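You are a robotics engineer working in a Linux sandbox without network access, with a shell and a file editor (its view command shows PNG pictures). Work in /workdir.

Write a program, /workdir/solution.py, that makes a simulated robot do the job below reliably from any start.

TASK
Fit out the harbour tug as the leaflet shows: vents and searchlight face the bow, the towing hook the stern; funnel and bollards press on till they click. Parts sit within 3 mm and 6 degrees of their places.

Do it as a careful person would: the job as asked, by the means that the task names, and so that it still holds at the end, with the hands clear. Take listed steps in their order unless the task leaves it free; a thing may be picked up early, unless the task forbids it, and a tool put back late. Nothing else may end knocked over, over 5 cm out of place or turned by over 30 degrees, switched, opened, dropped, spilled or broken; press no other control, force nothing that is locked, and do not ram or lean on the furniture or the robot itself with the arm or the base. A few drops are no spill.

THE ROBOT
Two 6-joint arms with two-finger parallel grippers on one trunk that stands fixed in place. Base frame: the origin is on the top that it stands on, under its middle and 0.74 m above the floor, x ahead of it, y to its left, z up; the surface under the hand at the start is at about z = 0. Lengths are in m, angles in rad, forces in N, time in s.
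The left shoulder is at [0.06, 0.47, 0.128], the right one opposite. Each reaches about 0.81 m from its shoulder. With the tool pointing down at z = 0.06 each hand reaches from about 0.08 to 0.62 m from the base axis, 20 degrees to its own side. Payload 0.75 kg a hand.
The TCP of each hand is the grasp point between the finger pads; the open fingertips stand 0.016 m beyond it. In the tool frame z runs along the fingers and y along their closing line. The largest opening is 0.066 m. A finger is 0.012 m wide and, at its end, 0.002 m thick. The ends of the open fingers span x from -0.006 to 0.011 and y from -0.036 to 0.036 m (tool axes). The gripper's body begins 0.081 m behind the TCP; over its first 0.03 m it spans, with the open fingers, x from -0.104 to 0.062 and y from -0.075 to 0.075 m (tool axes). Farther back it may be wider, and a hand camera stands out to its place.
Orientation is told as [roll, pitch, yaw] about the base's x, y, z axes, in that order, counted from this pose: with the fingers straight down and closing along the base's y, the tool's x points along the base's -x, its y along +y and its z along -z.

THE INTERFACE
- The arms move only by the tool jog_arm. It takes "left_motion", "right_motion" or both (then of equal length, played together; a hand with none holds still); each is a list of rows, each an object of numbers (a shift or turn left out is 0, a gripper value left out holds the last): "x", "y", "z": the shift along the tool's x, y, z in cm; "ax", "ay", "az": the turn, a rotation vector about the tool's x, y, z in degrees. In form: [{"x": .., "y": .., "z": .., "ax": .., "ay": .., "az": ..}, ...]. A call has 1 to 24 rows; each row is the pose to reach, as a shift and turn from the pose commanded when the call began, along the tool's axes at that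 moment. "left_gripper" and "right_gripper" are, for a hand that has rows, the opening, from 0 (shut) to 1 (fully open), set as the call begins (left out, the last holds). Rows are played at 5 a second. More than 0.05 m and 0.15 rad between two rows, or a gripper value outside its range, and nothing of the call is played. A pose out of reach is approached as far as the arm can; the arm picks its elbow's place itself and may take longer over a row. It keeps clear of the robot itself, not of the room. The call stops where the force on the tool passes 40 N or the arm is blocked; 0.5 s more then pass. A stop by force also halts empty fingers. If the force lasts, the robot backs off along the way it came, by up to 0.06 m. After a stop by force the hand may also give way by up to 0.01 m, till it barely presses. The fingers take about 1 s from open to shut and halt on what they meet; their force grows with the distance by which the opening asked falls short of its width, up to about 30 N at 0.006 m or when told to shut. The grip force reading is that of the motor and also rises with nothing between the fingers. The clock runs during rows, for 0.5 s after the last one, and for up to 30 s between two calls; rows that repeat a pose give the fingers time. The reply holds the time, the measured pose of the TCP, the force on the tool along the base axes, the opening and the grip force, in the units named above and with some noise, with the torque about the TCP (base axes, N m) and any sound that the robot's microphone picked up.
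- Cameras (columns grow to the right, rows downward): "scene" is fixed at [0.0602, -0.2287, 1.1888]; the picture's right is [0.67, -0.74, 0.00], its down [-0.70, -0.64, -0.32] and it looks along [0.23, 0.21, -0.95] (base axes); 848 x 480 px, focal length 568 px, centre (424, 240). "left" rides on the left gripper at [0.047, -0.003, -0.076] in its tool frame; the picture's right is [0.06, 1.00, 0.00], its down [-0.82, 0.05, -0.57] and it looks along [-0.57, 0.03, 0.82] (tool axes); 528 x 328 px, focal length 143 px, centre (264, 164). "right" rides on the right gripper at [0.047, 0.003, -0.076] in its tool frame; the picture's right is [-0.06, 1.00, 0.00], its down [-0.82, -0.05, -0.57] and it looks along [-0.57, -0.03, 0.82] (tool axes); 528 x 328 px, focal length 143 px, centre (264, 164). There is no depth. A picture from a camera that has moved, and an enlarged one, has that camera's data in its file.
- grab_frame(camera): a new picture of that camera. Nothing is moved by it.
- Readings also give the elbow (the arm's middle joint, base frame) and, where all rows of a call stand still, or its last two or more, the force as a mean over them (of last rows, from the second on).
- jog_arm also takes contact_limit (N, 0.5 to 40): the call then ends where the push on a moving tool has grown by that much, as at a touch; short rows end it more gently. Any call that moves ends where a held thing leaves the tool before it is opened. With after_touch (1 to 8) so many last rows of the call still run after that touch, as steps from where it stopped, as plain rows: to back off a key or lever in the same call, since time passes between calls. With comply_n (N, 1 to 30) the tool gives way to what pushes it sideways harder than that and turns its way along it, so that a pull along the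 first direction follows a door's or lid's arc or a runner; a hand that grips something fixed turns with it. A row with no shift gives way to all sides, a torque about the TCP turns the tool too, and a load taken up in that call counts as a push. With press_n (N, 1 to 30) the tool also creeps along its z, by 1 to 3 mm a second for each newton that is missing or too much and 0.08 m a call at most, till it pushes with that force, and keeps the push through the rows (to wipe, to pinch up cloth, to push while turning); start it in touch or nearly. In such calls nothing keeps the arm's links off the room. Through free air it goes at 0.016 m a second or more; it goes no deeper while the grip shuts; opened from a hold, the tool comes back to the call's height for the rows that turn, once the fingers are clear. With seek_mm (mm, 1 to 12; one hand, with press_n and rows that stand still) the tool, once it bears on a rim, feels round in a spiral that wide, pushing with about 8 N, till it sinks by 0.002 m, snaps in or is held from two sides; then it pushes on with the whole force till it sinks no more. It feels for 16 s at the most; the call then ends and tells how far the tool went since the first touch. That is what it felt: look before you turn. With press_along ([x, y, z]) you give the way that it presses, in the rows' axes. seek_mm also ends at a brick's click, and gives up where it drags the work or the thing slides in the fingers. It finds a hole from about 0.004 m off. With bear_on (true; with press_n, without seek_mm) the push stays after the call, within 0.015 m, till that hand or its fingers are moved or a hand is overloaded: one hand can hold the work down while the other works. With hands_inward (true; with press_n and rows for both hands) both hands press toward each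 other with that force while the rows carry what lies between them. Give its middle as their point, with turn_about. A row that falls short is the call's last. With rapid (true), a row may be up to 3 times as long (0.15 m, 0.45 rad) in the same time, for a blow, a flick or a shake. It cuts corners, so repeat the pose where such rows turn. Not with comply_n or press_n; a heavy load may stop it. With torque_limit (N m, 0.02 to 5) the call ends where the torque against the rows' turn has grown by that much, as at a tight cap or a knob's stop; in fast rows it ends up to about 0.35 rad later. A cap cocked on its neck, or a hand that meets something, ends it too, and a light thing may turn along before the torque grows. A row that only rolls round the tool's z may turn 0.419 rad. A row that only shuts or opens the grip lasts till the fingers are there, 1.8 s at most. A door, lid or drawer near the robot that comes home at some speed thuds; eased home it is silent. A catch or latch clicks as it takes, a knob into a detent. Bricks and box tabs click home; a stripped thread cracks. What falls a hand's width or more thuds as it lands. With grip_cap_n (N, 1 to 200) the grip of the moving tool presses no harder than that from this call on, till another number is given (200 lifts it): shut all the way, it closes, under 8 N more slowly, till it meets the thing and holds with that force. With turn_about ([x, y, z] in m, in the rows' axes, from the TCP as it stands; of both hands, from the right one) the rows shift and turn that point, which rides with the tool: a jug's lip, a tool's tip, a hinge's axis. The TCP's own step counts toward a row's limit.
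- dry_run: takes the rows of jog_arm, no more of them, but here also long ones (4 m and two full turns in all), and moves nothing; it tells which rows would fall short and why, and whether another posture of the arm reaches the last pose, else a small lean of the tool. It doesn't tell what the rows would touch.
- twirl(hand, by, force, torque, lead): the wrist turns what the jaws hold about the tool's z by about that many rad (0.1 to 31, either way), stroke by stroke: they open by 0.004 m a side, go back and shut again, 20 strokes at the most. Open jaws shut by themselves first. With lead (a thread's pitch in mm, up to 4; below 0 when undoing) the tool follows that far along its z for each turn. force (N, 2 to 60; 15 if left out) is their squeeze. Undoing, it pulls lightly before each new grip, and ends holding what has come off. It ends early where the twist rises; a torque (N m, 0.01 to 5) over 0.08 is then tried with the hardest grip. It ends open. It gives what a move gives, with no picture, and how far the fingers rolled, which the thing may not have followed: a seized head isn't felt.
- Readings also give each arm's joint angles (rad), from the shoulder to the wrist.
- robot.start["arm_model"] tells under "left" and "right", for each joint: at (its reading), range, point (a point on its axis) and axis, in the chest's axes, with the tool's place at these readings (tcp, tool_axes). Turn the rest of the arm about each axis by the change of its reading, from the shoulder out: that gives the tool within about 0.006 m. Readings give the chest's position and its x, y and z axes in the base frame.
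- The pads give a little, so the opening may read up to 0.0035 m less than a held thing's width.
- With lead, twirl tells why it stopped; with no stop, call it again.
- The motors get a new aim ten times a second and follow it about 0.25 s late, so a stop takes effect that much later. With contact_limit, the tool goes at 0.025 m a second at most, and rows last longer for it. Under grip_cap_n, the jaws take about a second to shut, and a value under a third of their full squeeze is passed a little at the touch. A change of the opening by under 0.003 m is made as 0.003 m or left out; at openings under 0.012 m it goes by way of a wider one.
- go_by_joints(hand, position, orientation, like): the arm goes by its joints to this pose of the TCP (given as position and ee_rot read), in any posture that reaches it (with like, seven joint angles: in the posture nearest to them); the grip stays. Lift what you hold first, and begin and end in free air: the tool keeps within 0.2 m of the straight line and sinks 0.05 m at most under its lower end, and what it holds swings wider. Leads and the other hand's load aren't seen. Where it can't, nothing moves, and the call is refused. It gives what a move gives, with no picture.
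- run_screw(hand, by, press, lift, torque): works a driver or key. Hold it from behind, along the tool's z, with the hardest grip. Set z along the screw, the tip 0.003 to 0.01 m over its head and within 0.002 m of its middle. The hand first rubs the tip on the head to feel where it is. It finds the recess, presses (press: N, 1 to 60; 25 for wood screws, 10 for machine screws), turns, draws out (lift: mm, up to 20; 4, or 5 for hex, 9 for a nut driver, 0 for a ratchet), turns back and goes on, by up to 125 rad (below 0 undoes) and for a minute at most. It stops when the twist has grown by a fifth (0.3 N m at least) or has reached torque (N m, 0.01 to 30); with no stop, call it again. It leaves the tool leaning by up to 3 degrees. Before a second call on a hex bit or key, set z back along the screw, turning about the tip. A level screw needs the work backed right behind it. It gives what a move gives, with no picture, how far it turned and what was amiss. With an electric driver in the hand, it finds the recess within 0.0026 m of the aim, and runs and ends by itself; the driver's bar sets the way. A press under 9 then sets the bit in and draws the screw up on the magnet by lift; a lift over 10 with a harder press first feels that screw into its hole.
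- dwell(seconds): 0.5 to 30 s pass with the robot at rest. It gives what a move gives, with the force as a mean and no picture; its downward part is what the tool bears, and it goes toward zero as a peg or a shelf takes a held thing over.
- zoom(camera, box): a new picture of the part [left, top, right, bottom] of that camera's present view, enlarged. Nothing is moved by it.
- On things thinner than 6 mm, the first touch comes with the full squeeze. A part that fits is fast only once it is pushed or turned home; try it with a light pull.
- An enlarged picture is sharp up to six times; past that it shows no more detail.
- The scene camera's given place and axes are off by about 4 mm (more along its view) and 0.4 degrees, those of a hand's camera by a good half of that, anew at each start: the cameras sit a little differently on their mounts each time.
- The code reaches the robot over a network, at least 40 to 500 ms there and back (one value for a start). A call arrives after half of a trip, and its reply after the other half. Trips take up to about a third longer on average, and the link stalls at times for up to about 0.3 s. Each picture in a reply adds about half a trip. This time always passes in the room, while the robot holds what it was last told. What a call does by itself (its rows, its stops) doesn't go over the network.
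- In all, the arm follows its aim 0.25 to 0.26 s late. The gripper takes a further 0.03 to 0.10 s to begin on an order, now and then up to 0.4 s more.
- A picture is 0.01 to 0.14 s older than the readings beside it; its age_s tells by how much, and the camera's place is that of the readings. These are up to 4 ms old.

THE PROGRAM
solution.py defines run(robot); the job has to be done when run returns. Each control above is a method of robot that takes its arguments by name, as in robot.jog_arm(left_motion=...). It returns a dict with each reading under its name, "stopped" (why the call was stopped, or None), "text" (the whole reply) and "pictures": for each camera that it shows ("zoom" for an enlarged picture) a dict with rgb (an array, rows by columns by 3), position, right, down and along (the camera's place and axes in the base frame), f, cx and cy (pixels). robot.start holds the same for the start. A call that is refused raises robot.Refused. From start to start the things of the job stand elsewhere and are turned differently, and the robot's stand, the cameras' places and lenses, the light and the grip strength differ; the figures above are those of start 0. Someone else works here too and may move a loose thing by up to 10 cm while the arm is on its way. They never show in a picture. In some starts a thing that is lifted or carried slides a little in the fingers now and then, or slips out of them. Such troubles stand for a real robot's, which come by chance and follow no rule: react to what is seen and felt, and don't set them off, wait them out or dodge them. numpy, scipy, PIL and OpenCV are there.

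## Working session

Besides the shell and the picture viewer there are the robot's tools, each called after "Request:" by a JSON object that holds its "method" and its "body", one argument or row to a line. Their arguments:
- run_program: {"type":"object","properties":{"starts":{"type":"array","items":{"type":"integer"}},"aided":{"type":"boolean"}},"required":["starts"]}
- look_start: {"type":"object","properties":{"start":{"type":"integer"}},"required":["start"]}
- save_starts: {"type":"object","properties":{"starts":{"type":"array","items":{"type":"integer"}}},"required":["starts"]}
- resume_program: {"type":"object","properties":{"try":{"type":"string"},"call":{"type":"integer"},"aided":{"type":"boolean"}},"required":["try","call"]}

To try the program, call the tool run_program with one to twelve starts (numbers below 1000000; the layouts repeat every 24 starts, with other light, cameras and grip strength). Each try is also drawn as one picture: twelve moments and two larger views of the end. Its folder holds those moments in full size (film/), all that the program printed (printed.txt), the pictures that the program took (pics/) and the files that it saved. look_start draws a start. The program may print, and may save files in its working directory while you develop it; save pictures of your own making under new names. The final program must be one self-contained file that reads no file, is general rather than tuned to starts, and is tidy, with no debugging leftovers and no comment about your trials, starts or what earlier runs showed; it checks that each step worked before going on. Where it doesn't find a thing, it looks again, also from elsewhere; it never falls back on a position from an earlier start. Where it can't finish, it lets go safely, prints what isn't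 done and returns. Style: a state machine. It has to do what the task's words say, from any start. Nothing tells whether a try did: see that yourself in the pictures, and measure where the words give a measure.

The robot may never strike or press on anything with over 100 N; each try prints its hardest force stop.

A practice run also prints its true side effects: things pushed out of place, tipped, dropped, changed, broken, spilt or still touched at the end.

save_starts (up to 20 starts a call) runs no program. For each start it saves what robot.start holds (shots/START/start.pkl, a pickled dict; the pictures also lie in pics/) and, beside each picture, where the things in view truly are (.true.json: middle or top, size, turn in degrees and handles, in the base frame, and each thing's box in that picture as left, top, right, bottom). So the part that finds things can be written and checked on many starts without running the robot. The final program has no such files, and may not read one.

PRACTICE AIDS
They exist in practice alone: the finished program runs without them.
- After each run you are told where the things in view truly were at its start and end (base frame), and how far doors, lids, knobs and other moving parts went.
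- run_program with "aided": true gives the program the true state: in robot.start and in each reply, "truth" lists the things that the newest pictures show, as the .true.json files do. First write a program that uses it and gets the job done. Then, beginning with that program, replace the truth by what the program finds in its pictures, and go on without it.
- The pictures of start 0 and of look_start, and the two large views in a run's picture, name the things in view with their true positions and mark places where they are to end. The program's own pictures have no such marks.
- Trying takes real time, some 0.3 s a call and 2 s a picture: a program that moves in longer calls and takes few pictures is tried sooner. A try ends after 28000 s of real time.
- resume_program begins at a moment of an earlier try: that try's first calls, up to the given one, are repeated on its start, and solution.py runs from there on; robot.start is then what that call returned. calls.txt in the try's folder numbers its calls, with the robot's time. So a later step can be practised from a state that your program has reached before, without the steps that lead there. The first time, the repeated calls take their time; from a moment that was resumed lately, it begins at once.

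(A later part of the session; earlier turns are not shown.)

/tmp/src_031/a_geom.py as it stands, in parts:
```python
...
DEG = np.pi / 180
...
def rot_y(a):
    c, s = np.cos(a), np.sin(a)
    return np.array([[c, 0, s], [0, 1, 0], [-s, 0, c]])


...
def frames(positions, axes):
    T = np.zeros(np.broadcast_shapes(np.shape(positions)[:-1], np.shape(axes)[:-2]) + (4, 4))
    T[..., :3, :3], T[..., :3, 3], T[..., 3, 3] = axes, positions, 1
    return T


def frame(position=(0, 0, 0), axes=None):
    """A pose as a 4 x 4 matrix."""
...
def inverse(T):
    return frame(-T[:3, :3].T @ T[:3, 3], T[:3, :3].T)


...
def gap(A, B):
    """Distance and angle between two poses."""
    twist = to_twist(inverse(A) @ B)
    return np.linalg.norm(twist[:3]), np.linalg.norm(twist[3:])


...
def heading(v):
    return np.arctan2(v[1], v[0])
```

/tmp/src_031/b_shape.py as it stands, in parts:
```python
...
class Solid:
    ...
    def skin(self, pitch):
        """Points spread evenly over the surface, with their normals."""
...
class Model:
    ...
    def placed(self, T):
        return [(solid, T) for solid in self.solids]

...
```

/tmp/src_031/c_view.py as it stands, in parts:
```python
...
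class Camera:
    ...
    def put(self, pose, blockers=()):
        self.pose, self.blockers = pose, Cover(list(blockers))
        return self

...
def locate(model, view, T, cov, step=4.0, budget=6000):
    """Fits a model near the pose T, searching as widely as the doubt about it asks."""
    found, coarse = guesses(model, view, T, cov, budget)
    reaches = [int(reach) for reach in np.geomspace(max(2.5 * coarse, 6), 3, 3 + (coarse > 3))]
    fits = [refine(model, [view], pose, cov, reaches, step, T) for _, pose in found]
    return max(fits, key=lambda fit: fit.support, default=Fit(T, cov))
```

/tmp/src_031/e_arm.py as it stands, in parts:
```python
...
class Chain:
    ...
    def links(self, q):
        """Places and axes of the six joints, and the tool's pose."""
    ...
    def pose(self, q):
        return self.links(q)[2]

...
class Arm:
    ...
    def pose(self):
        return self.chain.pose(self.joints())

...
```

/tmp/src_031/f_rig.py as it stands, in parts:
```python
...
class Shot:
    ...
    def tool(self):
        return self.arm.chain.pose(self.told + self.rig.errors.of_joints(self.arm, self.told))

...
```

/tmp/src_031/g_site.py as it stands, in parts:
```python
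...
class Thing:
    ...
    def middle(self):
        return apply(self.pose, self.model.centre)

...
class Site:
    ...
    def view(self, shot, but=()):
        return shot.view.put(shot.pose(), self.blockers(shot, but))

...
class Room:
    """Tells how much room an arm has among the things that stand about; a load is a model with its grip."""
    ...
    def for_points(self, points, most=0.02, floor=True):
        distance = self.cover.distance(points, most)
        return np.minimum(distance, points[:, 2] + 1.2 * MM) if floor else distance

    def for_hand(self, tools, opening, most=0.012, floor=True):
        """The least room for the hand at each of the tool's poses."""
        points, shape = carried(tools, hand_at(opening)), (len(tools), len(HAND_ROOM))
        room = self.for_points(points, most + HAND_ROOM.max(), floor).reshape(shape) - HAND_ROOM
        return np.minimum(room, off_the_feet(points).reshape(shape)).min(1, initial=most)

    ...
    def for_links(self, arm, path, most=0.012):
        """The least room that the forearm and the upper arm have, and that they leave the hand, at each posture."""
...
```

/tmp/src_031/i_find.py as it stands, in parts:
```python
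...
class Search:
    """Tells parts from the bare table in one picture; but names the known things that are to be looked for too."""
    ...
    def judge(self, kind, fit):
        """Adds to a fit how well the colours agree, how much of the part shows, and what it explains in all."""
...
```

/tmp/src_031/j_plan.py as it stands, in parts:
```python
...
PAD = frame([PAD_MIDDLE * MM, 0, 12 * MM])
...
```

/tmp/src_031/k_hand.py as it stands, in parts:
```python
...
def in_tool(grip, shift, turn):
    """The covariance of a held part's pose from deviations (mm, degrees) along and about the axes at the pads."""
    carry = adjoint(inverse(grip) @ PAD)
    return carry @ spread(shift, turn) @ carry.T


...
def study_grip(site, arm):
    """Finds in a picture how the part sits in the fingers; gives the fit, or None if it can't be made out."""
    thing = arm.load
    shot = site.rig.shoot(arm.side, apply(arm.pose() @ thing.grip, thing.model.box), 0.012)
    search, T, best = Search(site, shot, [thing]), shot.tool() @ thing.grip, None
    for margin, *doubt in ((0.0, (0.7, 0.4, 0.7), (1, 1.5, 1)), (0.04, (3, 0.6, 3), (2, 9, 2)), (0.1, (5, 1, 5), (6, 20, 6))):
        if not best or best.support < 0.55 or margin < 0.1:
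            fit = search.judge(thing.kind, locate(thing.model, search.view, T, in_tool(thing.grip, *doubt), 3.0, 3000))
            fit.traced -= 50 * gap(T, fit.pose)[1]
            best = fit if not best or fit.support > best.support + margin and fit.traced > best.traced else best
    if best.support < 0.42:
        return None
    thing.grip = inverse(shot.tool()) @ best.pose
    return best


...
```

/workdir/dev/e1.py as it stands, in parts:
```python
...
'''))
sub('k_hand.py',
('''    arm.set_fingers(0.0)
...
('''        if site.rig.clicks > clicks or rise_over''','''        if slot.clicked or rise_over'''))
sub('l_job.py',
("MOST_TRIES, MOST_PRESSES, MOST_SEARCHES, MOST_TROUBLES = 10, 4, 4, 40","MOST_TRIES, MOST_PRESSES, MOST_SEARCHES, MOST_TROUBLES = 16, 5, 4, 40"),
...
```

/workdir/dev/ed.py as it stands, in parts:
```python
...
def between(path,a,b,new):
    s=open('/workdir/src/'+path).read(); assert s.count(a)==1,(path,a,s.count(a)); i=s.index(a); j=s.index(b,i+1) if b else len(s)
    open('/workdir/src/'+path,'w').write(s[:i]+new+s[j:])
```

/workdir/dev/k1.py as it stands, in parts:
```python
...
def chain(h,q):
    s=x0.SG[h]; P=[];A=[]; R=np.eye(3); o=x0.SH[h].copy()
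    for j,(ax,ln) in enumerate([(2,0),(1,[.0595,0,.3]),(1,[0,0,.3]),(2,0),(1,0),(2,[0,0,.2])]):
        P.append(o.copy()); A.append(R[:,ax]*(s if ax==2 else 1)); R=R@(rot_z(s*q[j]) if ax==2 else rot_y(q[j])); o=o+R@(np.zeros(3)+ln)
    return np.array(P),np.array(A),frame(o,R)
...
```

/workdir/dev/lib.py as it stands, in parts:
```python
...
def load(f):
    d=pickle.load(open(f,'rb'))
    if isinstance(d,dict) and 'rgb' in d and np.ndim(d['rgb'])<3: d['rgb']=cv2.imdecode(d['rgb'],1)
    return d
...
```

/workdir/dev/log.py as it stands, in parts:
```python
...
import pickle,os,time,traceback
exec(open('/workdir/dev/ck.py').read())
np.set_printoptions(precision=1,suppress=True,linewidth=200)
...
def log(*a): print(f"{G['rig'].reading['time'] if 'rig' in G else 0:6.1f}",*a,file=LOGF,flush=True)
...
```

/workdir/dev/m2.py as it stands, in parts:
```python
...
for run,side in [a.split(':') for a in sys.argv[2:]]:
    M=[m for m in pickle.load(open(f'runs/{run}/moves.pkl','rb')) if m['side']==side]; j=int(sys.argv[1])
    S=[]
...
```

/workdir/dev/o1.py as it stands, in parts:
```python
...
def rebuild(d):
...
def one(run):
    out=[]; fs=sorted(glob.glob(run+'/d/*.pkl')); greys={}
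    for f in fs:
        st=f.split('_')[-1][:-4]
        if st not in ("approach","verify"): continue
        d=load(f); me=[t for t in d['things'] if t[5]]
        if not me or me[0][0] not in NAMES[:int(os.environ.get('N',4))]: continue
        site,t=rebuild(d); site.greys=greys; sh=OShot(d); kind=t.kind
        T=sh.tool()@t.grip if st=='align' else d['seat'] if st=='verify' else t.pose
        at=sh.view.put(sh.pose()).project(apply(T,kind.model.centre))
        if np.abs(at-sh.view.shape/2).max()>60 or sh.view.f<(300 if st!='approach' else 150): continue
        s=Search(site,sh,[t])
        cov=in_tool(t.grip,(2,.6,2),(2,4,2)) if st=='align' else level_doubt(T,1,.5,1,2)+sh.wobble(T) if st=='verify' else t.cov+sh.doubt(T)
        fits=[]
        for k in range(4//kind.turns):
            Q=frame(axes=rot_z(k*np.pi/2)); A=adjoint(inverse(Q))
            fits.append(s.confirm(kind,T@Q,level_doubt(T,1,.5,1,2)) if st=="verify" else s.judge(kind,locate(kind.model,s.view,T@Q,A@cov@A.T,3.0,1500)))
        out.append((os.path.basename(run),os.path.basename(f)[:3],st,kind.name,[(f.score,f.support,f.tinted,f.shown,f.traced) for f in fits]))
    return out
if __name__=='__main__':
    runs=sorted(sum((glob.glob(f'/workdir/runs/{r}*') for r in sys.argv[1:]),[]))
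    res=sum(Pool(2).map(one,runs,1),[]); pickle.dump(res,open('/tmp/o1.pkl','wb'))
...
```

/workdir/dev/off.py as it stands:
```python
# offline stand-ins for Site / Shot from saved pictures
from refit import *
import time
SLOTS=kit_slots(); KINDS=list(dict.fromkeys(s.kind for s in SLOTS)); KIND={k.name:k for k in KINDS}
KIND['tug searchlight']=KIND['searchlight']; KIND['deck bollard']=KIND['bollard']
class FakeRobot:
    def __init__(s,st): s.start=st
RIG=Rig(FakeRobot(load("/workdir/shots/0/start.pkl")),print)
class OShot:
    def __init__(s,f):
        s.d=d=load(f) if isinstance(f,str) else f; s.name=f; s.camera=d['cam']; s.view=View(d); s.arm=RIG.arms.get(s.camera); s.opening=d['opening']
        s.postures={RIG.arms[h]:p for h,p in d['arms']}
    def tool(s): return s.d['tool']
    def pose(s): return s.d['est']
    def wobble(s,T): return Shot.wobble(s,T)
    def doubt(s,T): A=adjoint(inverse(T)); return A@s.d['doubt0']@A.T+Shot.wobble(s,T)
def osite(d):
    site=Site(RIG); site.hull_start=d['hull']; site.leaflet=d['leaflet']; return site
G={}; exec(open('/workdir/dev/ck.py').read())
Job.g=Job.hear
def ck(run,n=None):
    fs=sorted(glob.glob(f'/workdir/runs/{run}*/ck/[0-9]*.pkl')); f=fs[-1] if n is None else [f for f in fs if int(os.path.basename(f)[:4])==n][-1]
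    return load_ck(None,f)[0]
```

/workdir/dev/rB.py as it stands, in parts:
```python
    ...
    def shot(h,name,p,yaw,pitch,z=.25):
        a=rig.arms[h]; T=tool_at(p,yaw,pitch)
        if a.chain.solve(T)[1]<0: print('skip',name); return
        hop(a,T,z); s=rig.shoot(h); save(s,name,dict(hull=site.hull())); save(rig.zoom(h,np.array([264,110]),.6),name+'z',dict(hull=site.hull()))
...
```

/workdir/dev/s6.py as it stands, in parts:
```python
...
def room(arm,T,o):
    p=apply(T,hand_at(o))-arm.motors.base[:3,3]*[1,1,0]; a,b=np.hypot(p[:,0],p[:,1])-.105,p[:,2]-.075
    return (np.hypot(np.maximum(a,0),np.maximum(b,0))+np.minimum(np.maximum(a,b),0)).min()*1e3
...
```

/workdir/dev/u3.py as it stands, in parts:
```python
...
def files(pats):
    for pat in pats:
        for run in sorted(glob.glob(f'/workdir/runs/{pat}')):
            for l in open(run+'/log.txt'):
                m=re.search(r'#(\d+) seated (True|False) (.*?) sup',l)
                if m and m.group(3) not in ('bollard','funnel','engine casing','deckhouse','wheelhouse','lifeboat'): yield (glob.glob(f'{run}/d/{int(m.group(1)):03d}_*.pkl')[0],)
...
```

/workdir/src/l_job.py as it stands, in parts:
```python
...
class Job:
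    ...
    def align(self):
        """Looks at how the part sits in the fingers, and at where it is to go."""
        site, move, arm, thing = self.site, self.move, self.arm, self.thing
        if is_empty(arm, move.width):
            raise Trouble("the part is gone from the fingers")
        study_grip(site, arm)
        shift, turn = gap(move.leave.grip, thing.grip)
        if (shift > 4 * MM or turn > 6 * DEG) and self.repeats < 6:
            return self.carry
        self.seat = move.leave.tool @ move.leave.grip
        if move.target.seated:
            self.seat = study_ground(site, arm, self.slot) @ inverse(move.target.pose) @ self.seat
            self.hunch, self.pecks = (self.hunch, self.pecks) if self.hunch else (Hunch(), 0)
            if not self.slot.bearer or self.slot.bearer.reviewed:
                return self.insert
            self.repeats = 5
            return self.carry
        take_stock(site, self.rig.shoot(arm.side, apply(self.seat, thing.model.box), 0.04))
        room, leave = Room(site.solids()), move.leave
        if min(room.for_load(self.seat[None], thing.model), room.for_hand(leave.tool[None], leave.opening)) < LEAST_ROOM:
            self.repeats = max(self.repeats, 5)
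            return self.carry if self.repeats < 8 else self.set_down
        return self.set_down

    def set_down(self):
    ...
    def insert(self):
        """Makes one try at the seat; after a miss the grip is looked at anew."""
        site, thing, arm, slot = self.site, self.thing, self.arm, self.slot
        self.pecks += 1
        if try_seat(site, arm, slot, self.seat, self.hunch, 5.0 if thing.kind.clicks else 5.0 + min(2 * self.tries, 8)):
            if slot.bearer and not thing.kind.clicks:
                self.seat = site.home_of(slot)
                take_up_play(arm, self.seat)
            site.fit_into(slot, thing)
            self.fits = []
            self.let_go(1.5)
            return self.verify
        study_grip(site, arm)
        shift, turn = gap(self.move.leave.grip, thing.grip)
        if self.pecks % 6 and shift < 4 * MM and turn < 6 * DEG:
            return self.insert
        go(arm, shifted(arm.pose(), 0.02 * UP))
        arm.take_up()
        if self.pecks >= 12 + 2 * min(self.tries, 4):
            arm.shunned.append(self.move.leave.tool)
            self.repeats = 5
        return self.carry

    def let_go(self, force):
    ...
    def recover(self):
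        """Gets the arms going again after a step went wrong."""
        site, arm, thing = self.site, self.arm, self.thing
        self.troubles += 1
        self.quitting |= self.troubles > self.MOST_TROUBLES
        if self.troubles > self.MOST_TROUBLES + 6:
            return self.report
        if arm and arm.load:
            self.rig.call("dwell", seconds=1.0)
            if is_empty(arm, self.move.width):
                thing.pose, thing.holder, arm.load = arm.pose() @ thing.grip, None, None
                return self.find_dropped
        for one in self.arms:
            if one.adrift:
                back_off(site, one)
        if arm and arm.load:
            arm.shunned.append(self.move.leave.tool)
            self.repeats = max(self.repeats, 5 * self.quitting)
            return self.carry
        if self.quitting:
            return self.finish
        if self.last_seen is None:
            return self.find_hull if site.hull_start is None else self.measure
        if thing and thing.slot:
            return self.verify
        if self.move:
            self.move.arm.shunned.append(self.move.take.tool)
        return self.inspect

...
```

View /workdir/t1.png

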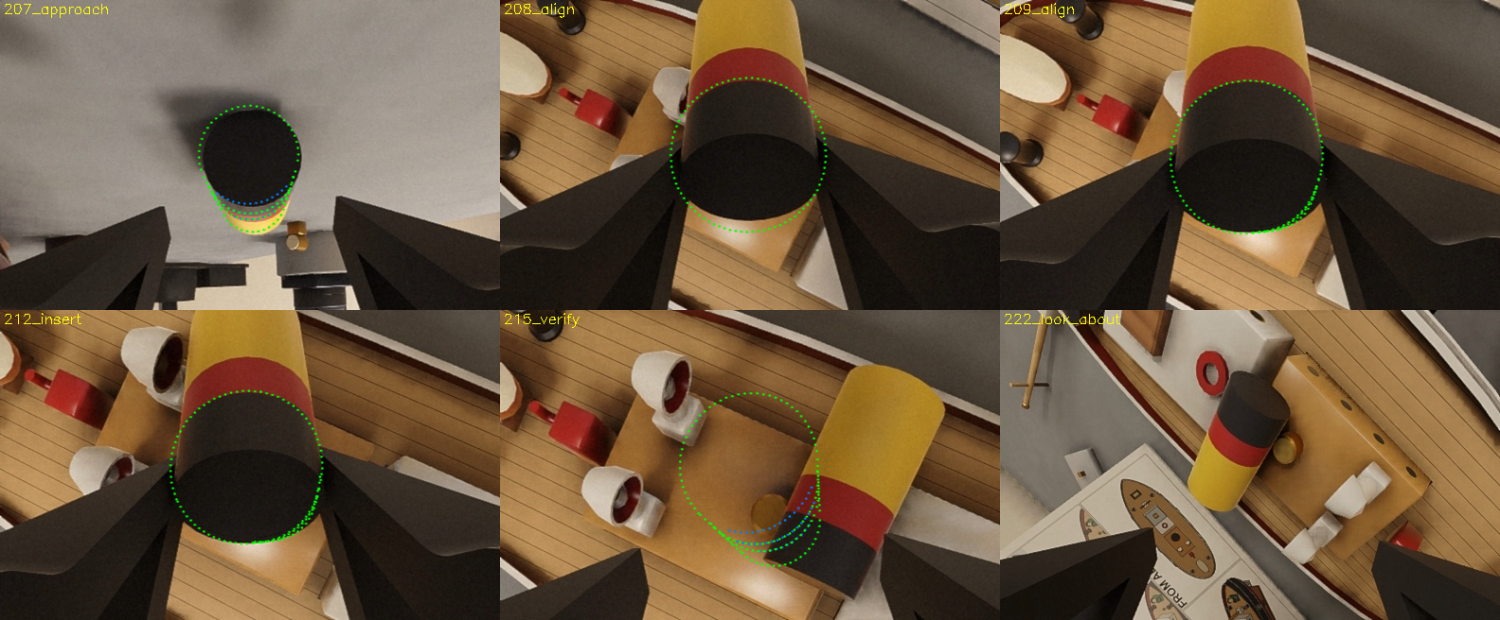

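```bash
cd /workdir && cat > dev/g1.py <<'E'
# swung-grip hypotheses in recorded grip pictures
from o1 import *
import re
def one(run):
    out=[]; greys={}
    sup={int(m.group(1)):float(m.group(2) or 0) for m in re.finditer(r'#(\d+) grip (?:sup([\d.]+)|None)',open(run+'/log.txt').read())}
    for f in sorted(glob.glob(run+'/d/*.pkl')):
        n=int(os.path.basename(f).split('_')[0]); st=f.split('_')[-1][:-4]
        if st=='approach' and any(0<k-n<6 and v<.62 for k,v in sup.items()):
            d=load(f); site,t=rebuild(d); site.greys=greys; Search(site,OShot(d),[t])
        if sup.get(n,1)>=.62: continue
        d=load(f); site,t=rebuild(d); site.greys=greys; sh=OShot(d); kind=t.kind
        s=Search(site,sh,[t]); T=sh.tool()@t.grip; best=None
        for margin, *doubt in ((0.0, (0.7, 0.4, 0.7), (1, 1.5, 1)), (0.04, (3, 0.6, 3), (2, 9, 2)), (0.1, (5, 1, 5), (6, 20, 6))):
            if not best or best.support < 0.55 or margin < 0.1:
                fit = s.judge(kind, locate(t.model, s.view, T, in_tool(t.grip, *doubt), 3.0, 3000))
                fit.traced -= 50 * gap(T, fit.pose)[1]
                best = fit if not best or fit.support > best.support + margin and fit.traced > best.traced else best
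        alts=[]
        for a in (-80,-45,45,80):
            g=PAD@frame(axes=rot_y(a*DEG))@inverse(PAD)@t.grip
            fit=s.judge(kind,locate(t.model,s.view,sh.tool()@g,in_tool(g,(3,.6,3),(2,10,2)),3.0,3000))
            alts.append((fit.support,fit.traced,fit.score,gap(T,fit.pose)[1]/DEG))
        out.append((os.path.basename(run)[1:].replace('_start','/'),n,kind.name,(best.support,best.traced,best.score),max(alts)))
    return out
if __name__=='__main__':
    runs=sorted(sum((glob.glob(f'/workdir/runs/{r}*') for r in sys.argv[1:]),[]))
    res=sum(Pool(2).map(one,runs,1),[]); pickle.dump(res,open('/tmp/g1.pkl','wb'))
    from collections import Counter
    print(len(res),Counter(r[2] for r in res))
    np.set_printoptions(precision=2,suppress=True)
    for r in sorted(res,key=lambda r:r[3][0]-r[4][0])[:40]: print(*r[:3],np.array(r[3]),np.array(r[4]))
E
time python3 dev/g1.py 031 030 029 028 027; python3 - <<'E'
import re,glob,numpy as np
from collections import defaultdict
d=defaultdict(list)
for f in glob.glob('/workdir/runs/03[01]*/log.txt'):
    k=None
    for l in open(f):
        m=re.search(r'approach @\d+ (.*?) (left|right)',l)
        if m:k=m.group(1)
        m=re.search(r' grip (?:sup([\d.]+)|None)',l)
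        if m:d[k].append(float(m.group(1) or 0))
for k,v in d.items(): print(k,len(v),np.percentile(v,[0,2,10,50]).round(2))
E
```

```text
238 Counter({'mast': 88, 'anchor winch': 40, 'searchlight': 38, 'wheelhouse': 18, 'towing post': 15, 'engine casing': 11, 'bollard': 8, 'wheelhouse roof': 6, 'cowl vent': 5, 'funnel': 4, 'drive motor': 2, 'lifeboat': 2, 'ballast weight': 1})
31/1022 212 funnel [ 0.51 37.7  61.54] [  0.87 208.84 276.63  57.65]
31/1022 208 funnel [ 0.5  36.8  66.91] [  0.85 204.97 276.3   58.34]
31/1022 209 funnel [ 0.49 37.92 62.93] [  0.85 201.39 262.07  57.66]
28/55 270 mast [ 0.55 24.81 18.51] [ 0.74 25.33 18.   82.31]
29/61 248 towing post [ 0.57 20.97 12.39] [ 0.73  8.34  6.65 57.21]
27/47 247 cowl vent [  0.2  -11.71  -8.03] [  0.37   4.95  -2.05 100.12]
27/54 165 bollard [ 0.6  20.19 25.7 ] [ 0.71 21.51 27.38 17.38]
28/69 126 bollard [ 0.58 13.77 14.33] [ 0.68 15.48 20.5  32.38]
28/49 122 bollard [ 0.57 13.51 12.47] [ 0.67 15.66 18.51 32.38]
31/1033 125 bollard [ 0.63 16.02 17.87] [ 0.73 17.8  23.93 31.8 ]
30/1006 216 towing post [ 0.52 17.33  9.57] [ 0.61 21.6  18.71 26.75]
28/70 224 towing post [ 0.56 20.11 14.02] [ 0.62 22.66 21.21 31.66]
27/45 295 mast [  0.27  -8.03 -23.8 ] [  0.32   5.23 -23.97  31.56]
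29/41 171 lifeboat [ 0.49 20.99 36.51] [ 0.54 29.41 12.72 65.18]
27/42 203 lifeboat [ 0.62 73.15 70.76] [ 0.64 93.67 81.31 23.85]
31/1032 213 wheelhouse [  0.49 102.3  145.38] [  0.52 118.99 156.73   3.97]
27/44 187 towing post [ 0.59 19.25 18.23] [ 0.61 22.29 24.33 26.3 ]
30/1004 266 wheelhouse [  0.56 141.81 185.89] [  0.58 152.09 196.3    1.98]
28/49 224 wheelhouse [  0.53 139.64 188.1 ] [  0.54 131.31 176.3    2.36]
27/54 74 ballast weight [ 0.6  34.62 43.97] [ 0.61 31.01 32.45 34.41]
31/1024 172 anchor winch [ 0.6  58.73 40.16] [ 0.61 47.31 35.25 77.95]
29/40 223 funnel [ 0.58 57.15 89.68] [ 0.58 55.94 86.86 21.65]
29/53 234 wheelhouse roof [ 0.57 74.34 73.7 ] [ 0.57 74.55 72.67  0.82]
27/44 231 wheelhouse [  0.6  183.71 222.96] [  0.59 183.31 221.41   0.21]
31/1032 217 wheelhouse [  0.56 174.39 192.62] [  0.56 174.27 192.25   0.53]
30/1019 231 wheelhouse [  0.55 151.03 179.38] [  0.55 150.35 178.41   0.35]
27/45 172 anchor winch [ 0.54 43.57 36.07] [ 0.54 41.51 30.76 80.18]
29/72 208 wheelhouse [  0.56 136.78 183.8 ] [  0.55 137.14 180.99   2.78]
28/55 170 anchor winch [ 0.51 43.99 33.89] [ 0.51 34.6  21.34 83.38]
27/45 309 mast [0.34 4.04 7.25] [ 0.33  9.26  7.07 37.25]
30/1019 245 wheelhouse roof [ 0.6  81.81 37.06] [ 0.59 79.65 34.71  0.3 ]
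28/59 235 wheelhouse roof [ 0.61 84.38 51.3 ] [ 0.6  82.36 47.96  1.18]
28/59 165 anchor winch [ 0.58 60.67 47.29] [ 0.56 63.66 58.82 12.02]
27/45 327 mast [ 0.32 -0.27 14.54] [  0.3    0.91 -17.21  30.42]
28/55 826 searchlight [ 0.54 24.83 29.02] [ 0.52 17.64 20.46 67.78]
27/45 265 mast [  0.57  85.36 125.15] [ 0.55 69.56 99.57  3.98]
27/45 287 mast [0.36 7.43 9.09] [  0.33   8.77 -14.22  30.75]
30/1006 214 towing post [ 0.54 18.44 14.06] [ 0.52 14.25  8.39 81.06]
27/44 185 towing post [ 0.55 20.44 21.16] [ 0.53 15.78 12.16 83.1 ]
30/1006 204 anchor winch [ 0.6  54.72 42.83] [ 0.57 56.9  49.05  6.63]
drive motor 65 [0.71 0.74 0.75 0.81]
ballast weight 61 [0.63 0.64 0.69 0.74]
battery pack 74 [0.65 0.65 0.69 0.76]
radio receiver 59 [0.75 0.76 0.76 0.81]
lifeboat 84 [0.64 0.66 0.71 0.78]
engine casing 62 [0.58 0.59 0.63 0.69]
deckhouse 54 [0.63 0.81 0.82 0.86]
bollard 319 [0.6  0.65 0.7  0.76]
anchor winch 55 [0.53 0.57 0.61 0.66]
towing post 67 [0.57 0.59 0.63 0.73]
cowl vent 113 [0.61 0.66 0.69 0.76]
funnel 65 [0.49 0.51 0.72 0.84]
wheelhouse 51 [0.48 0.51 0.59 0.67]
wheelhouse roof 68 [0.6  0.62 0.65 0.73]
searchlight 78 [0.52 0.54 0.6  0.74]
mast 55 [0.59 0.61 0.66 0.73]
real	1m33.390s
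user	2m57.231s
sys	0m0.766s
```

```bash
cd /workdir && cat > /tmp/e.py <<'E'
import sys; sys.path.insert(0,'/workdir/dev'); from ed import *
between('k_hand.py','    search, T, best = Search(site, shot, [thing]), shot.tool() @ thing.grip, None','    if best.support < 0.42:','''    search, best = Search(site, shot, [thing]), None

    def fit_near(grip, shift, turn):
        return search.judge(thing.kind, locate(thing.model, search.view, shot.tool() @ grip, in_tool(grip, shift, turn), 3.0, 3000))

    for margin, *doubt in ((0.0, (0.7, 0.4, 0.7), (1, 1.5, 1)), (0.04, (3, 0.6, 3), (2, 9, 2)), (0.1, (5, 1, 5), (6, 20, 6))):
        if not best or best.support < 0.55 or margin < 0.1:
            fit = fit_near(thing.grip, *doubt)
            fit.traced -= 50 * gap(shot.tool() @ thing.grip, fit.pose)[1]
            best = fit if not best or fit.support > best.support + margin and fit.traced > best.traced else best
    for swing in (45, -45, 80, -80):
        if best.support < 0.62:
            fit = fit_near(PAD @ frame(axes=rot_y(swing * DEG)) @ inverse(PAD) @ thing.grip, (3, 0.6, 3), (2, 10, 2))
            best = fit if fit.support > max(best.support, 0.4) + 0.15 and fit.score > 1.5 * best.score + 10 else best
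''')
sub('l_job.py',('''        study_grip(site, arm)
        shift, turn = gap(move.leave.grip, thing.grip)
        if (shift''','''        if not study_grip(site, arm) and move.target.seated and self.tries < 3:
            return self.put_aside
        shift, turn = gap(move.leave.grip, thing.grip)
        if (shift'''),
('''            if not self.slot.bearer or self.slot.bearer.reviewed:
                return self.insert
            self.repeats = 5
            return self.carry
''','''            return self.insert if not self.slot.bearer or self.slot.bearer.reviewed else self.put_aside
'''),
('''            self.repeats = max(self.repeats, 5)
            return self.carry if self.repeats < 8 else self.set_down
        return self.set_down
''','''            return self.put_aside if self.repeats < 8 else self.set_down
        return self.set_down

    def put_aside(self):
        """Gives up on the target, so that the part is carried to the open table."""
        self.repeats = max(self.repeats, 5)
        return self.carry
'''),
('''            arm.shunned.append(self.move.leave.tool)
            self.repeats = 5
        return self.carry
''','''            arm.shunned.append(self.move.leave.tool)
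            return self.put_aside
        return self.carry
'''),
('''            self.repeats = max(self.repeats, 5 * self.quitting)
            return self.carry
''','''            return self.put_aside if self.quitting else self.carry
'''))
E
python3 /tmp/e.py; grep -n "def study_grip" -A26 src/k_hand.py; grep -n "def way_back" -A14 src/j_plan.py; W=170 dev/lg.sh 031_start1022 1325 1370 'hull|ground|move'
```

```text
76:def study_grip(site, arm):
77-    """Finds in a picture how the part sits in the fingers; gives the fit, or None if it can't be made out."""
78-    thing = arm.load
79-    shot = site.rig.shoot(arm.side, apply(arm.pose() @ thing.grip, thing.model.box), 0.012)
80-    search, best = Search(site, shot, [thing]), None
81-
82-    def fit_near(grip, shift, turn):
83-        return search.judge(thing.kind, locate(thing.model, search.view, shot.tool() @ grip, in_tool(grip, shift, turn), 3.0, 3000))
84-
85-    for margin, *doubt in ((0.0, (0.7, 0.4, 0.7), (1, 1.5, 1)), (0.04, (3, 0.6, 3), (2, 9, 2)), (0.1, (5, 1, 5), (6, 20, 6))):
86-        if not best or best.support < 0.55 or margin < 0.1:
87-            fit = fit_near(thing.grip, *doubt)
88-            fit.traced -= 50 * gap(shot.tool() @ thing.grip, fit.pose)[1]
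89-            best = fit if not best or fit.support > best.support + margin and fit.traced > best.traced else best
90-    for swing in (45, -45, 80, -80):
91-        if best.support < 0.62:
92-            fit = fit_near(PAD @ frame(axes=rot_y(swing * DEG)) @ inverse(PAD) @ thing.grip, (3, 0.6, 3), (2, 10, 2))
93-            best = fit if fit.support > max(best.support, 0.4) + 0.15 and fit.score > 1.5 * best.score + 10 else best
94-    if best.support < 0.42:
95-        return None
96-    thing.grip = inverse(shot.tool()) @ best.pose
97-    return best
98-
99-
100-def study_ground(site, arm, slot):
101-    """Where pictures show a slot to be, by the hull and by the part that bears the slot."""
102-    hull = site.learn_from_hull(site.rig.zoom(arm.side, np.array([264, 110]), 0.67))
377:def way_back(site, move):
378-    """A stance, and its access, in which a held part goes back to where it was taken from."""
379-    take, grip = move.take, move.thing.grip
380-    return (Stance(Room(site.solids()), move.thing.kind, take.tool @ grip),
381-            Access(take.arm, take.tool, grip, take.opening, take.empty, take.loaded, take.cost))
382-
383-
384-def pointing(tips, leans):
385-    """Tool poses that bring the shut fingertips to a point, in many turns at each of some leans."""
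386-    turns = np.arange(12) * np.pi / 6
387-    axes = np.array([rot_z(turn) @ rot_y(lean) @ rot_z(twist - turn) @ DOWNWARD
388-                     for lean in leans for turn in (turns[:1] if lean == 0 else turns) for twist in turns])
389-    return frames(tips - axes @ [PAD_MIDDLE * MM, 0, FINGERTIP * MM], axes)
390-
391-
1331.8 verify @781
1331.8    #263 seated True wheelhouse roof sup0.82 n278 tint0.83 sh1.00 s154 [ 0.3  0.5  0.4 -0.1 -0.   0.2] v [-420.]
1331.8 choose @784
1331.8 approach @784 searchlight right w15 [0d o14 c0.0 sk0|0d o14 c0.0] seat [ 84. -77.  15.]
1342.3    #264 confirm searchlight sup0.00 n168 tint0.02 sh1.00 s-128 [-0.  -1.   0.   0.   0.  -0.2]
1342.3 look_about @787
1342.3 EVENT look_about searchlight
1342.3 search_deck @789
1342.3 survey @789
1348.7    #271 found mast [ 546. -306.   18.] up0.1 sh1.00 False
1348.7    #272 found searchlight [163. -44.  13.] up1.0 sh1.00 False
1348.7 inspect @797
1359.4    #275 found mast [ 547. -306.   18.] up0.1 sh1.00 True
1359.4 inspect @800
1365.9    #277 found searchlight [162. -47.  13.] up1.0 sh1.00 False
1365.9 inspect @803
1369.4    #279 found searchlight [163. -44.  13.] up1.0 sh1.00 True
1369.4 inspect @806
1369.4 choose @806
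1369.4 approach @806 searchlight right w15 [0d o14 c0.0 sk0|0d o14 c0.0] seat [163. -44.  13.]
```

```bash
cd /workdir && grep -n "mast" runs/031_start1022/log.txt | cut -c1-150 | head; ls runs/031_start1022/film; echo; grep -H "found mast" runs/0{27,28,29,30,31}_*/log.txt | grep -v "up1.0" | awk -F: '!s[$1]++' | cut -c1-140
```

```text
30:  54.6    #25 found mast [ 472. -296.   66.] up1.0 sh1.00 False
42:  94.1    #42 found mast [ 473. -296.   65.] up1.0 sh1.00 True
987:1348.7    #271 found mast [ 546. -306.   18.] up0.1 sh1.00 False
990:1359.4    #275 found mast [ 547. -306.   18.] up0.1 sh1.00 True
1029:1400.3 approach @829 mast right w7 [26d o22 c1.0 sk0|60d o14 c2.9] seat [ 547. -306.   18.]
1030:1406.6    #288 confirm mast sup0.82 n166 tint0.83 sh1.00 s263 [ 0.   1.1 -0.6  0.   0.1 -0.1]
1035:1415.8    grasp True mast w 5.9 of 6.8
1050:1428.6    TRY mast True 1 [-0.8  0.  -0.8 -0.   0.3 -0.8] rise -0.7 lean 60
1056:1434.0    #293 seated True mast sup0.70 n187 tint0.59 sh0.94 s167 [-0.3  0.2 -0.8  0.1  0.1 -1.2] v [-22.]
1128:1498.9    #321 seated True mast sup0.75 n308 tint0.45 sh1.00 s168 [ 0.5  0.1 -0.3  0.2  0.1 -2.2] v [-114.]
00_0s.png
01_42s.png
02_91s.png
03_146s.png
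04_228s.png
05_360s.png
06_554s.png
07_685s.png
08_843s.png
09_1042s.png
10_1286s.png
11_1505s.png

runs/028_start69/log.txt:1012.0    #248 found mast [534.  -5.   5.] up-0.1 sh1.00 True
runs/031_start1022/log.txt:1348.7    #271 found mast [ 546. -306.   18.] up0.1 sh1.00 False
```

View /workdir/runs/031_start1022/film.png

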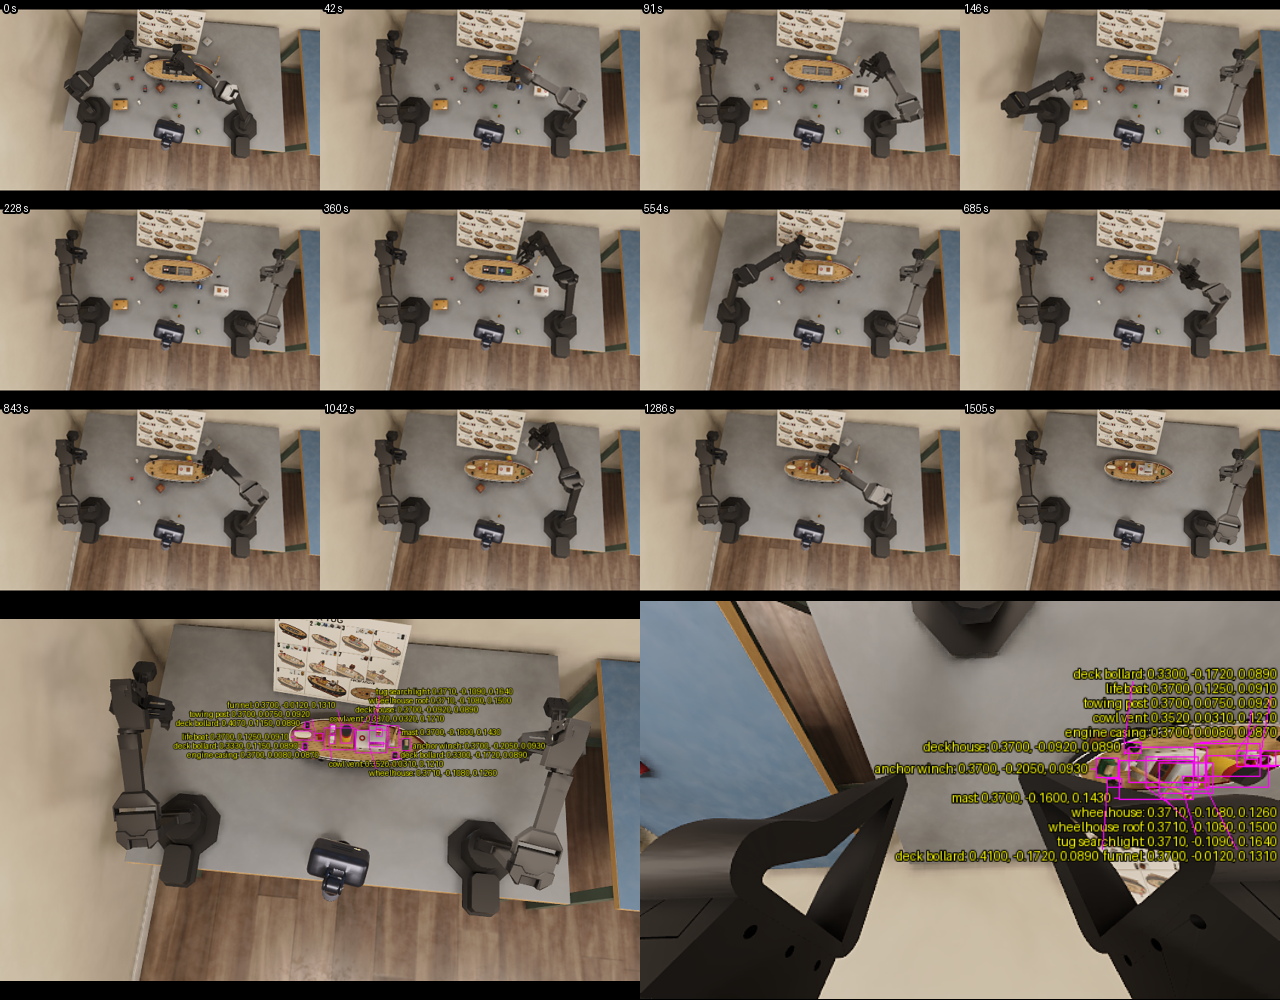

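```bash
cd /workdir && sed -n 60,306p src/g_site.py; W=150 dev/lg.sh 031_start1022 225 560 'hull|ground|move|bear|grip|TRY|seated|verify|align|insert|choose|carry|confirm|pick|grasp|press|TEXT|HEAR|click|review'
```

```text
        self.pose, self.votes = self.pose @ self.kind.facings[best], np.roll(self.votes, -best)

    def wants_a_look(self):
        return not self.sure and len(self.eyes) < 3

    def fallen(self):
        return abs(self.pose[2, 2] - self.kind.usual[0][2, 2]) > 0.2

    def aboard(self):
        return self.middle()[2] > self.model.size.max() / 2 + 0.02

    def middle(self):
        return apply(self.pose, self.model.centre)

    def corners(self):
        return apply(self.pose, self.model.box)

    def skin(self):
        return apply(self.pose, self.model.points[::5])


class Site:
    """All that is known to stand on the table."""

    def __init__(self, rig):
        self.rig, self.things, self.greys = rig, [], {}
        self.hull_start = self.leaflet = None
        self.standing, self.slots, self.unseen = standing_things(), kit_slots(), np.zeros((0, 3))

    def loose(self, kind=None):
        return [thing for thing in self.things if not thing.slot and not thing.holder and kind in (None, thing.kind)]

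    def slots_for(self, kind):
        return [slot for slot in self.slots if slot.kind is kind and not slot.thing]

    def wanted(self):
        """The kinds of part that are still to be fitted."""
        return list(dict.fromkeys(slot.kind for slot in self.slots if not slot.thing))

    def missing(self):
        return [kind for kind in self.wanted() if len(self.loose(kind)) < len(self.slots_for(kind))]

    def occupied(self, fit, but=()):
        """Whether a fitted part would stand inside something known."""
        model = fit.kind.model
        return (Cover(self.solids(but)).distance(apply(fit.pose, model.points - 2 * MM * model.normals), MM) < -MM).mean() > 0.2

    def add(self, thing):
        """Lists a part; if that makes too many, in place of one that was only glimpsed or is listed hard by."""
        stale = [old for old in self.loose(thing.kind) if old.shown < 0.6 or np.linalg.norm(old.middle() - thing.middle()) < 0.03]
        if stale and thing.kind not in self.missing():
            self.things.remove(min(stale, key=lambda old: old.shown))
        self.things.append(thing)

    def place_of(self, slot):
        bearer = slot.bearer
        ground = self.hull() if not bearer else bearer.thing.pose if bearer.thing else self.place_of(bearer)
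        return ground @ slot.place

    def home_of(self, slot):
        """Where a slot would be if no joint under it had any play."""
        return (self.home_of(slot.bearer) if slot.bearer else self.hull()) @ slot.place

    def fit_into(self, slot, thing):
        thing.slot, slot.thing, thing.holder, thing.eyes = slot, thing, None, []
        thing.pose, thing.cov = self.place_of(slot), level_doubt(self.place_of(slot), 0.45, 0.3, 0.3, 0.6)

    def hull(self):
        return self.hull_start @ from_twist(self.rig.errors.of("hull"))

    def solids(self, but=(), until=None):
        """Everything that stands about, except the things or models named, or will once a slot's turn has come."""
        placed = list(self.standing)
        for slot in self.slots[:self.slots.index(until) if until else 0]:
            if not slot.thing:
                placed += slot.kind.model.placed(self.place_of(slot))
        if self.hull_start is not None and HULL not in but:
            placed += HULL.placed(self.hull())
        if self.leaflet is not None and LEAFLET not in but:
            placed += LEAFLET.placed(self.leaflet)
        for thing in self.things:
            if thing not in but and not thing.holder:
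                placed += thing.model.placed(thing.pose)
        return placed

    def blockers(self, shot, but=()):
        """What may block the sight in a picture, except the things or models named."""
        blockers = self.solids(but)
        for arm, posture in shot.postures.items():
            blockers += arm_solids(arm, *posture)
        if shot.arm:
            tool, load = shot.tool(), shot.arm.load
            blockers += [(solid, tool) for solid in finger_solids(shot.opening)]
            if load and load not in but:
                blockers += load.model.placed(tool @ load.grip)
        return blockers

    def view(self, shot, but=()):
        return shot.view.put(shot.pose(), self.blockers(shot, but))

    def find_hull(self, shot):
        """Looks for the planked deck all over the table."""
        view = self.view(shot, [HULL])
        x, y = np.meshgrid(np.arange(0, 0.7, 0.004), np.arange(-0.5, 0.5, 0.004), indexing="ij")
        at = view.project(np.stack([x, y, np.full_like(x, DECK * MM)], -1)).astype(np.float32)
        plan = cv2.remap(view.image, at, None, cv2.INTER_LINEAR) + 1
        tint = np.log(plan / np.median(plan[plan.min(2) > 2], 0))
        warm = ((tint[..., 0] - tint[..., 2] > 0.35) & (tint[..., 0] > 0)).astype(np.uint8)
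        _, labels, stats, _ = cv2.connectedComponentsWithStats(cv2.morphologyEx(warm, cv2.MORPH_OPEN, np.ones((3, 3))))
        fits = []
        for label in np.argsort(-stats[1:, cv2.CC_STAT_AREA])[:3] + 1:
            patch = np.c_[x[labels == label], y[labels == label]]
            keel = np.linalg.eigh(np.cov(patch.T))[1][:, 1]
            fits += [locate(HULL, view, frame([*patch.mean(0), 0], rot_z(heading(way))),
                            spread([15, 15, 1], [0.1, 0.1, 4]), 3) for way in (keel, -keel)]
        best = max(fits, key=lambda fit: fit.support, default=None)
        if best and best.support > 0.55:
            self.hull_start = frame([*best.pose[:2, 3], 0], rot_z(heading(best.pose[:3, 0])))
            self.learn_from_hull(shot)
        return self.hull_start is not None

    def find_leaflet(self, shot):
        view = self.view(shot, [LEAFLET])
        fits = []
        for x in np.arange(0.45, 0.7, 0.06):
            for y in np.arange(-0.3, 0.31, 0.1):
                for yaw in (-0.2, 0.0, 0.2):
                    T = frame([x, y, 0], rot_z(yaw))
                    fits += guesses(LEAFLET, view, T, spread([15, 24, 0.1], [0.01, 0.01, 2.6]), 1500, 1)[0]
        fits = [locate(LEAFLET, view, T, spread([10, 10, 3], [0.3, 0.5, 1.5]), 3, 1500)
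                for _, T in sorted(fits, key=lambda found: -found[0])[:8]]
        best = max(fits, key=lambda fit: fit.support * min(fit.count, 150) ** 0.5, default=None)
        if best and best.support > 0.6:
            self.leaflet = frame([*best.pose[:2, 3], 0], rot_z(heading(best.pose[:3, 0])))

    def fitted(self):
        return [slot for slot in self.slots if slot.thing]

    def doubt_fitted(self):
        """Calls for another look at the fitted parts that stand free, since one may have been touched."""
        for slot in self.fitted():
            slot.reviewed &= slot.step < 3 or any(other.bearer is slot for other in self.fitted())

    def learn_from_hull(self, shot):
        """Corrects the estimate of the robot's errors by where a picture shows the hull, and gives that pose."""
        errors, T = self.rig.errors, self.hull()
        reach = shot.reach(T)
        reach[:, Errors.BLOCKS["hull"]] = np.eye(6)
        doubt = reach @ errors.cov @ reach.T + shot.wobble(T)
        fit = locate(HULL, self.view(shot, [HULL]), T, doubt)
        if fit.support > 0.55 and fit.count > 60:
            shown = inverse(shot.pose()) @ fit.pose
            errors.learn(reach, doubt, to_twist(inverse(T) @ fit.pose), fit.cov)
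            for thing in self.things:
                if thing.slot:
                    thing.pose = self.hull() @ inverse(T) @ thing.pose
            return shot.pose() @ shown
        return None

    def learn_from_fingers(self, shot):
        """Corrects the estimate of a camera's mount by where its picture shows the fingers."""
        errors, T = self.rig.errors, shot.tool()
        reach = np.zeros((6, len(errors.values)))
        reach[:, Errors.BLOCKS[shot.camera]][:, -6:] = -adjoint(shot.arm.lens())
        doubt = reach @ errors.cov @ reach.T + spread(0.3, 0.1)
        fit = locate(finger_model(shot.opening), shot.view.put(shot.pose()), T, doubt)
        if fit.support > 0.5:
            errors.learn(reach, doubt, to_twist(inverse(T) @ fit.pose), fit.cov)
        return fit


class Room:
    """Tells how much room an arm has among the things that stand about; a load is a model with its grip."""

    def __init__(self, solids):
        self.cover = Cover(solids)

    def for_points(self, points, most=0.02, floor=True):
        distance = self.cover.distance(points, most)
        return np.minimum(distance, points[:, 2] + 1.2 * MM) if floor else distance

    def for_hand(self, tools, opening, most=0.012, floor=True):
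        """The least room for the hand at each of the tool's poses."""
        points, shape = carried(tools, hand_at(opening)), (len(tools), len(HAND_ROOM))
        room = self.for_points(points, most + HAND_ROOM.max(), floor).reshape(shape) - HAND_ROOM
        return np.minimum(room, off_the_feet(points).reshape(shape)).min(1, initial=most)

    def roughly_for_hand(self, tools, openings):
        """The same from a few points on the hand only, with an opening for each pose."""
        points = carried(tools, HAND_POINTS[HAND_MARKS]).reshape(len(tools), len(HAND_MARKS), 3)
        points += np.outer(openings / 2, HAND_SIDES[HAND_MARKS])[..., None] * tools[:, None, :3, 1]
        points, shape = points.reshape(-1, 3), points.shape[:2]
        room = self.for_points(points, 0.012).reshape(shape) - HAND_ROOM[HAND_MARKS]
        return np.minimum(room, off_the_feet(points).reshape(shape)).min(1)

    def for_load(self, poses, model, most=0.012, floor=True):
        return self.for_points(carried(poses, model.points[::3]), most, floor).reshape(len(poses), -1).min(1)

    def for_links(self, arm, path, most=0.012):
        """The least room that the forearm and the upper arm have, and that they leave the hand, at each posture."""
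        places, _, tools = arm.chain.links(path)
        upper, fore = np.linspace(places[:, 1], places[:, 2], 11), np.linspace(places[:, 2], places[:, 3], 11)
        points = np.r_[upper[6:], fore]
        room = self.for_points(points.reshape(-1, 3), most + 0.04).reshape(len(points), -1).min(0) - 0.04
        hand = carried(tools, HAND_CORNERS).reshape(len(path), -1, 1, 3)
        for link, radius in ((upper, 0.045), (fore[:-1], 0.028)):
            room = np.minimum(room, np.linalg.norm(hand - link.swapaxes(0, 1)[:, None], axis=-1).min((1, 2)) - radius)
        return room

    def along(self, arm, path, opening, load=None, most=0.012):
        """The least room for the arm and its load at each posture."""
        tools = arm.chain.pose(path)
        room = np.minimum(self.for_hand(tools, opening, most), self.for_links(arm, path, most))
        return np.minimum(room, self.for_load(tools @ load[1], load[0], most)) if load else room


class Router:
    """Finds ways for an arm that keep the wanted room, or gain it on leaving the postures at their ends."""

    def __init__(self, room, arm, ends, opening, load, wanted):
        self.room, self.arm, self.ends, self.hand, self.wanted = room, arm, np.array(ends), (opening, load, wanted), wanted
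        self.rooms, self.places = room.along(arm, self.ends, *self.hand), arm.chain.pose(self.ends)[:, :3, 3]

    def leg(self, a, b):
        """Joint angles along the direct way between two postures, or None if it isn't free."""
        path = np.linspace(a, b, int(np.abs(b - a) @ [25, 25, 18, 9, 9, 5]) + 2)
        away = np.linalg.norm(self.arm.chain.pose(path)[:, None, :3, 3] - self.places, axis=2)
        needed = np.minimum((self.rooms + 10 * self.wanted * away).min(1), self.wanted) - 2 * MM
        return path if a is b or (self.room.along(self.arm, path, *self.hand) > needed).all() else None

    def ways_up(self, q, height):
        for drawn_in in (0.0, None, 0.7):
            path = self.leg(q, self.arm.chain.raised(q, height, drawn_in))
            if path is not None:
                yield path

    def route(self):
        """Joint angles of a way that arches over what lies between the two ends, or None."""
        start, end = self.ends
        if np.linalg.norm(self.places[0, :2] - self.places[1, :2]) < 0.08 and self.leg(start, end) is not None:
            return self.leg(start, end)[1:]
        for height in (0.13, 0.17, 0.21, 0.25, 0.3, 0.36):
            for up, down in itertools.product(self.ways_up(start, height), self.ways_up(end, height)):
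                across = self.leg(up[-1], down[-1])
                if across is not None:
                    return np.r_[up[1:], across[1:], down[-2::-1]]
        return None
 257.1 set_down @154
 267.5 approach @161 battery pack right w19 [0d o15 c0.0 sk0|0d o15 c0.0] seat [ 430. -420.   13.]
 302.2 approach @185 radio receiver right w22 [0d o14 c0.0 sk0|0d o14 c0.0] seat [145. -46.   9.]
 359.3 approach @221 bollard left w12 [43d o15 c12.9 sk21|45d o15 c2.8] stage [460.  18.   7.]
 398.9 set_down @237
 407.1 approach @242 engine casing left w58 [7d o8 c0.1 sk0|8d o8 c0.1] seat [120. 302.  23.]
 445.5 approach @266 deckhouse right w58 [0d o8 c0.0 sk0|0d o8 c0.0] seat [ 274. -334.   25.]
 504.7 approach @299 bollard left w12 [45d o15 c2.8 sk0|45d o15 c2.0] seat [130.  80.   7.]
```

```bash
cd /workdir && cat > dev/m1.py <<'E'
from o1 import *
run='/workdir/runs/'+sys.argv[1]; n0=sys.argv[2]
d=load(glob.glob(f'{run}/d/{n0}_*.pkl')[0]); site,t=rebuild(d)
mast=[t for t in site.things if t.kind.name=='mast'][0]; room=Room(mast.model.placed(mast.pose)); print(mast.middle(),heading(mast.pose[:3,0])/DEG)
for m in pickle.load(open(run+'/moves.pkl','rb')):
    arm=RIG.arms[m['side']]; P=np.r_[[m['q0']],m['path']]
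    P=np.concatenate([np.linspace(a,b,3) for a,b in zip(P,P[1:])]); tools=arm.chain.pose(P)
    h=room.for_hand(tools,.04,.06,False); l=room.for_links(arm,P,.06) 
    pl=arm.chain.links(P)[0]; l=room.for_points(np.linspace(pl[:,2],pl[:,3],11).reshape(-1,3),.2,False).min()-.04
    if min(h.min(),l)<.045 and m['t']<float(sys.argv[3]): print(m['t'],m['side'],m['state'],m['load'],f'hand {h.min()*1e3:.0f} at {h.argmin()}/{len(h)} link {l*1e3:.0f}',(tools[h.argmin()][:3,3]*1e3).round())
for f in sorted(glob.glob(run+'/d/*.pkl'))[40:140]:
    d=load(f); sh=OShot(d); v=sh.view.put(sh.pose())
    if v.frames(mast.skin()).mean()>.5: print(os.path.basename(f)[:-4],d['cam'][0],end='; ')
E
python3 dev/m1.py 031_start1022 090 700
```

```text
[ 0.473  -0.2959  0.0654] 83.12659081378352
192.2 left pick False hand 41 at 5/6 link 160 [249. 342.  26.]
198.7 left pick True hand 40 at 0/9 link 160 [246. 340.  25.]
286.2 right carry True hand 34 at 97/204 link 92 [ 456. -287.  181.]
356.6 right review False hand 28 at 272/273 link 134 [ 419. -132.  149.]
359.3 right review False hand 21 at 20/21 link 130 [ 419. -173.  147.]
371.1 right approach False hand 21 at 2/213 link 131 [ 421. -173.  147.]
417.5 left pick False hand 35 at 2/3 link 160 [112. 292.  43.]
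424.4 left pick True hand 34 at 0/9 link 160 [112. 292.  42.]
504.7 right review False hand 14 at 170/174 link 125 [ 388. -173.  152.]
512.3 right approach False hand 14 at 2/174 link 125 [ 386. -173.  151.]
641.2 right approach False hand 16 at 152/153 link 99 [ 385. -329.   66.]
643.0 right pick False hand 16 at 0/3 link 99 [ 387. -330.   67.]
644.5 right pick False hand 6 at 7/9 link 67 [ 383. -325.   39.]
645.8 right pick False hand 2 at 2/3 link 55 [ 382. -323.   21.]
651.7 right pick True hand 2 at 0/9 link 52 [ 380. -323.   19.]
654.6 right carry True hand 9 at 0/135 link 79 [ 381. -325.   46.]
657.0 right set_down True hand 25 at 1/6 link 76 [ 445. -404.   44.]
658.4 right set_down True hand 25 at 2/6 link 77 [ 445. -403.   20.]
659.5 right set_down False hand 25 at 0/3 link 77 [ 445. -403.   20.]
662.9 right set_down False hand 25 at 0/12 link 76 [ 444. -403.   19.]
673.4 right approach False hand 20 at 263/264 link 97 [ 445. -402.   67.]
675.3 right pick False hand 20 at 2/3 link 102 [ 446. -403.   67.]
676.5 right pick False hand 16 at 8/9 link 103 [ 447. -403.   34.]
677.6 right pick False hand 14 at 2/3 link 102 [ 447. -402.   22.]
678.8 right pick False hand 14 at 2/3 link 102 [ 447. -402.   22.]
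684.6 right pick True hand 12 at 0/9 link 103 [ 447. -400.   24.]
690.8 right carry True hand 13 at 7/240 link 92 [ 463. -393.   83.]
693.3 right insert True hand 11 at 5/6 link 103 [ 339. -183.  110.]
694.4 right insert True hand 11 at 2/3 link 103 [ 339. -183.  110.]
695.5 right insert True hand 11 at 2/3 link 103 [ 339. -183.  110.]
697.2 right insert True hand 7 at 2/6 link 94 [ 339. -183.  101.]
698.7 right insert True hand 8 at 0/3 link 96 [ 341. -182.  104.]
042_inspect r; 045_inspect r; 049_inspect r; 052_inspect l; 060_inspect l; 096_verify r; 121_verify l; 136_align r; 138_verify r; 140_press r; 
```

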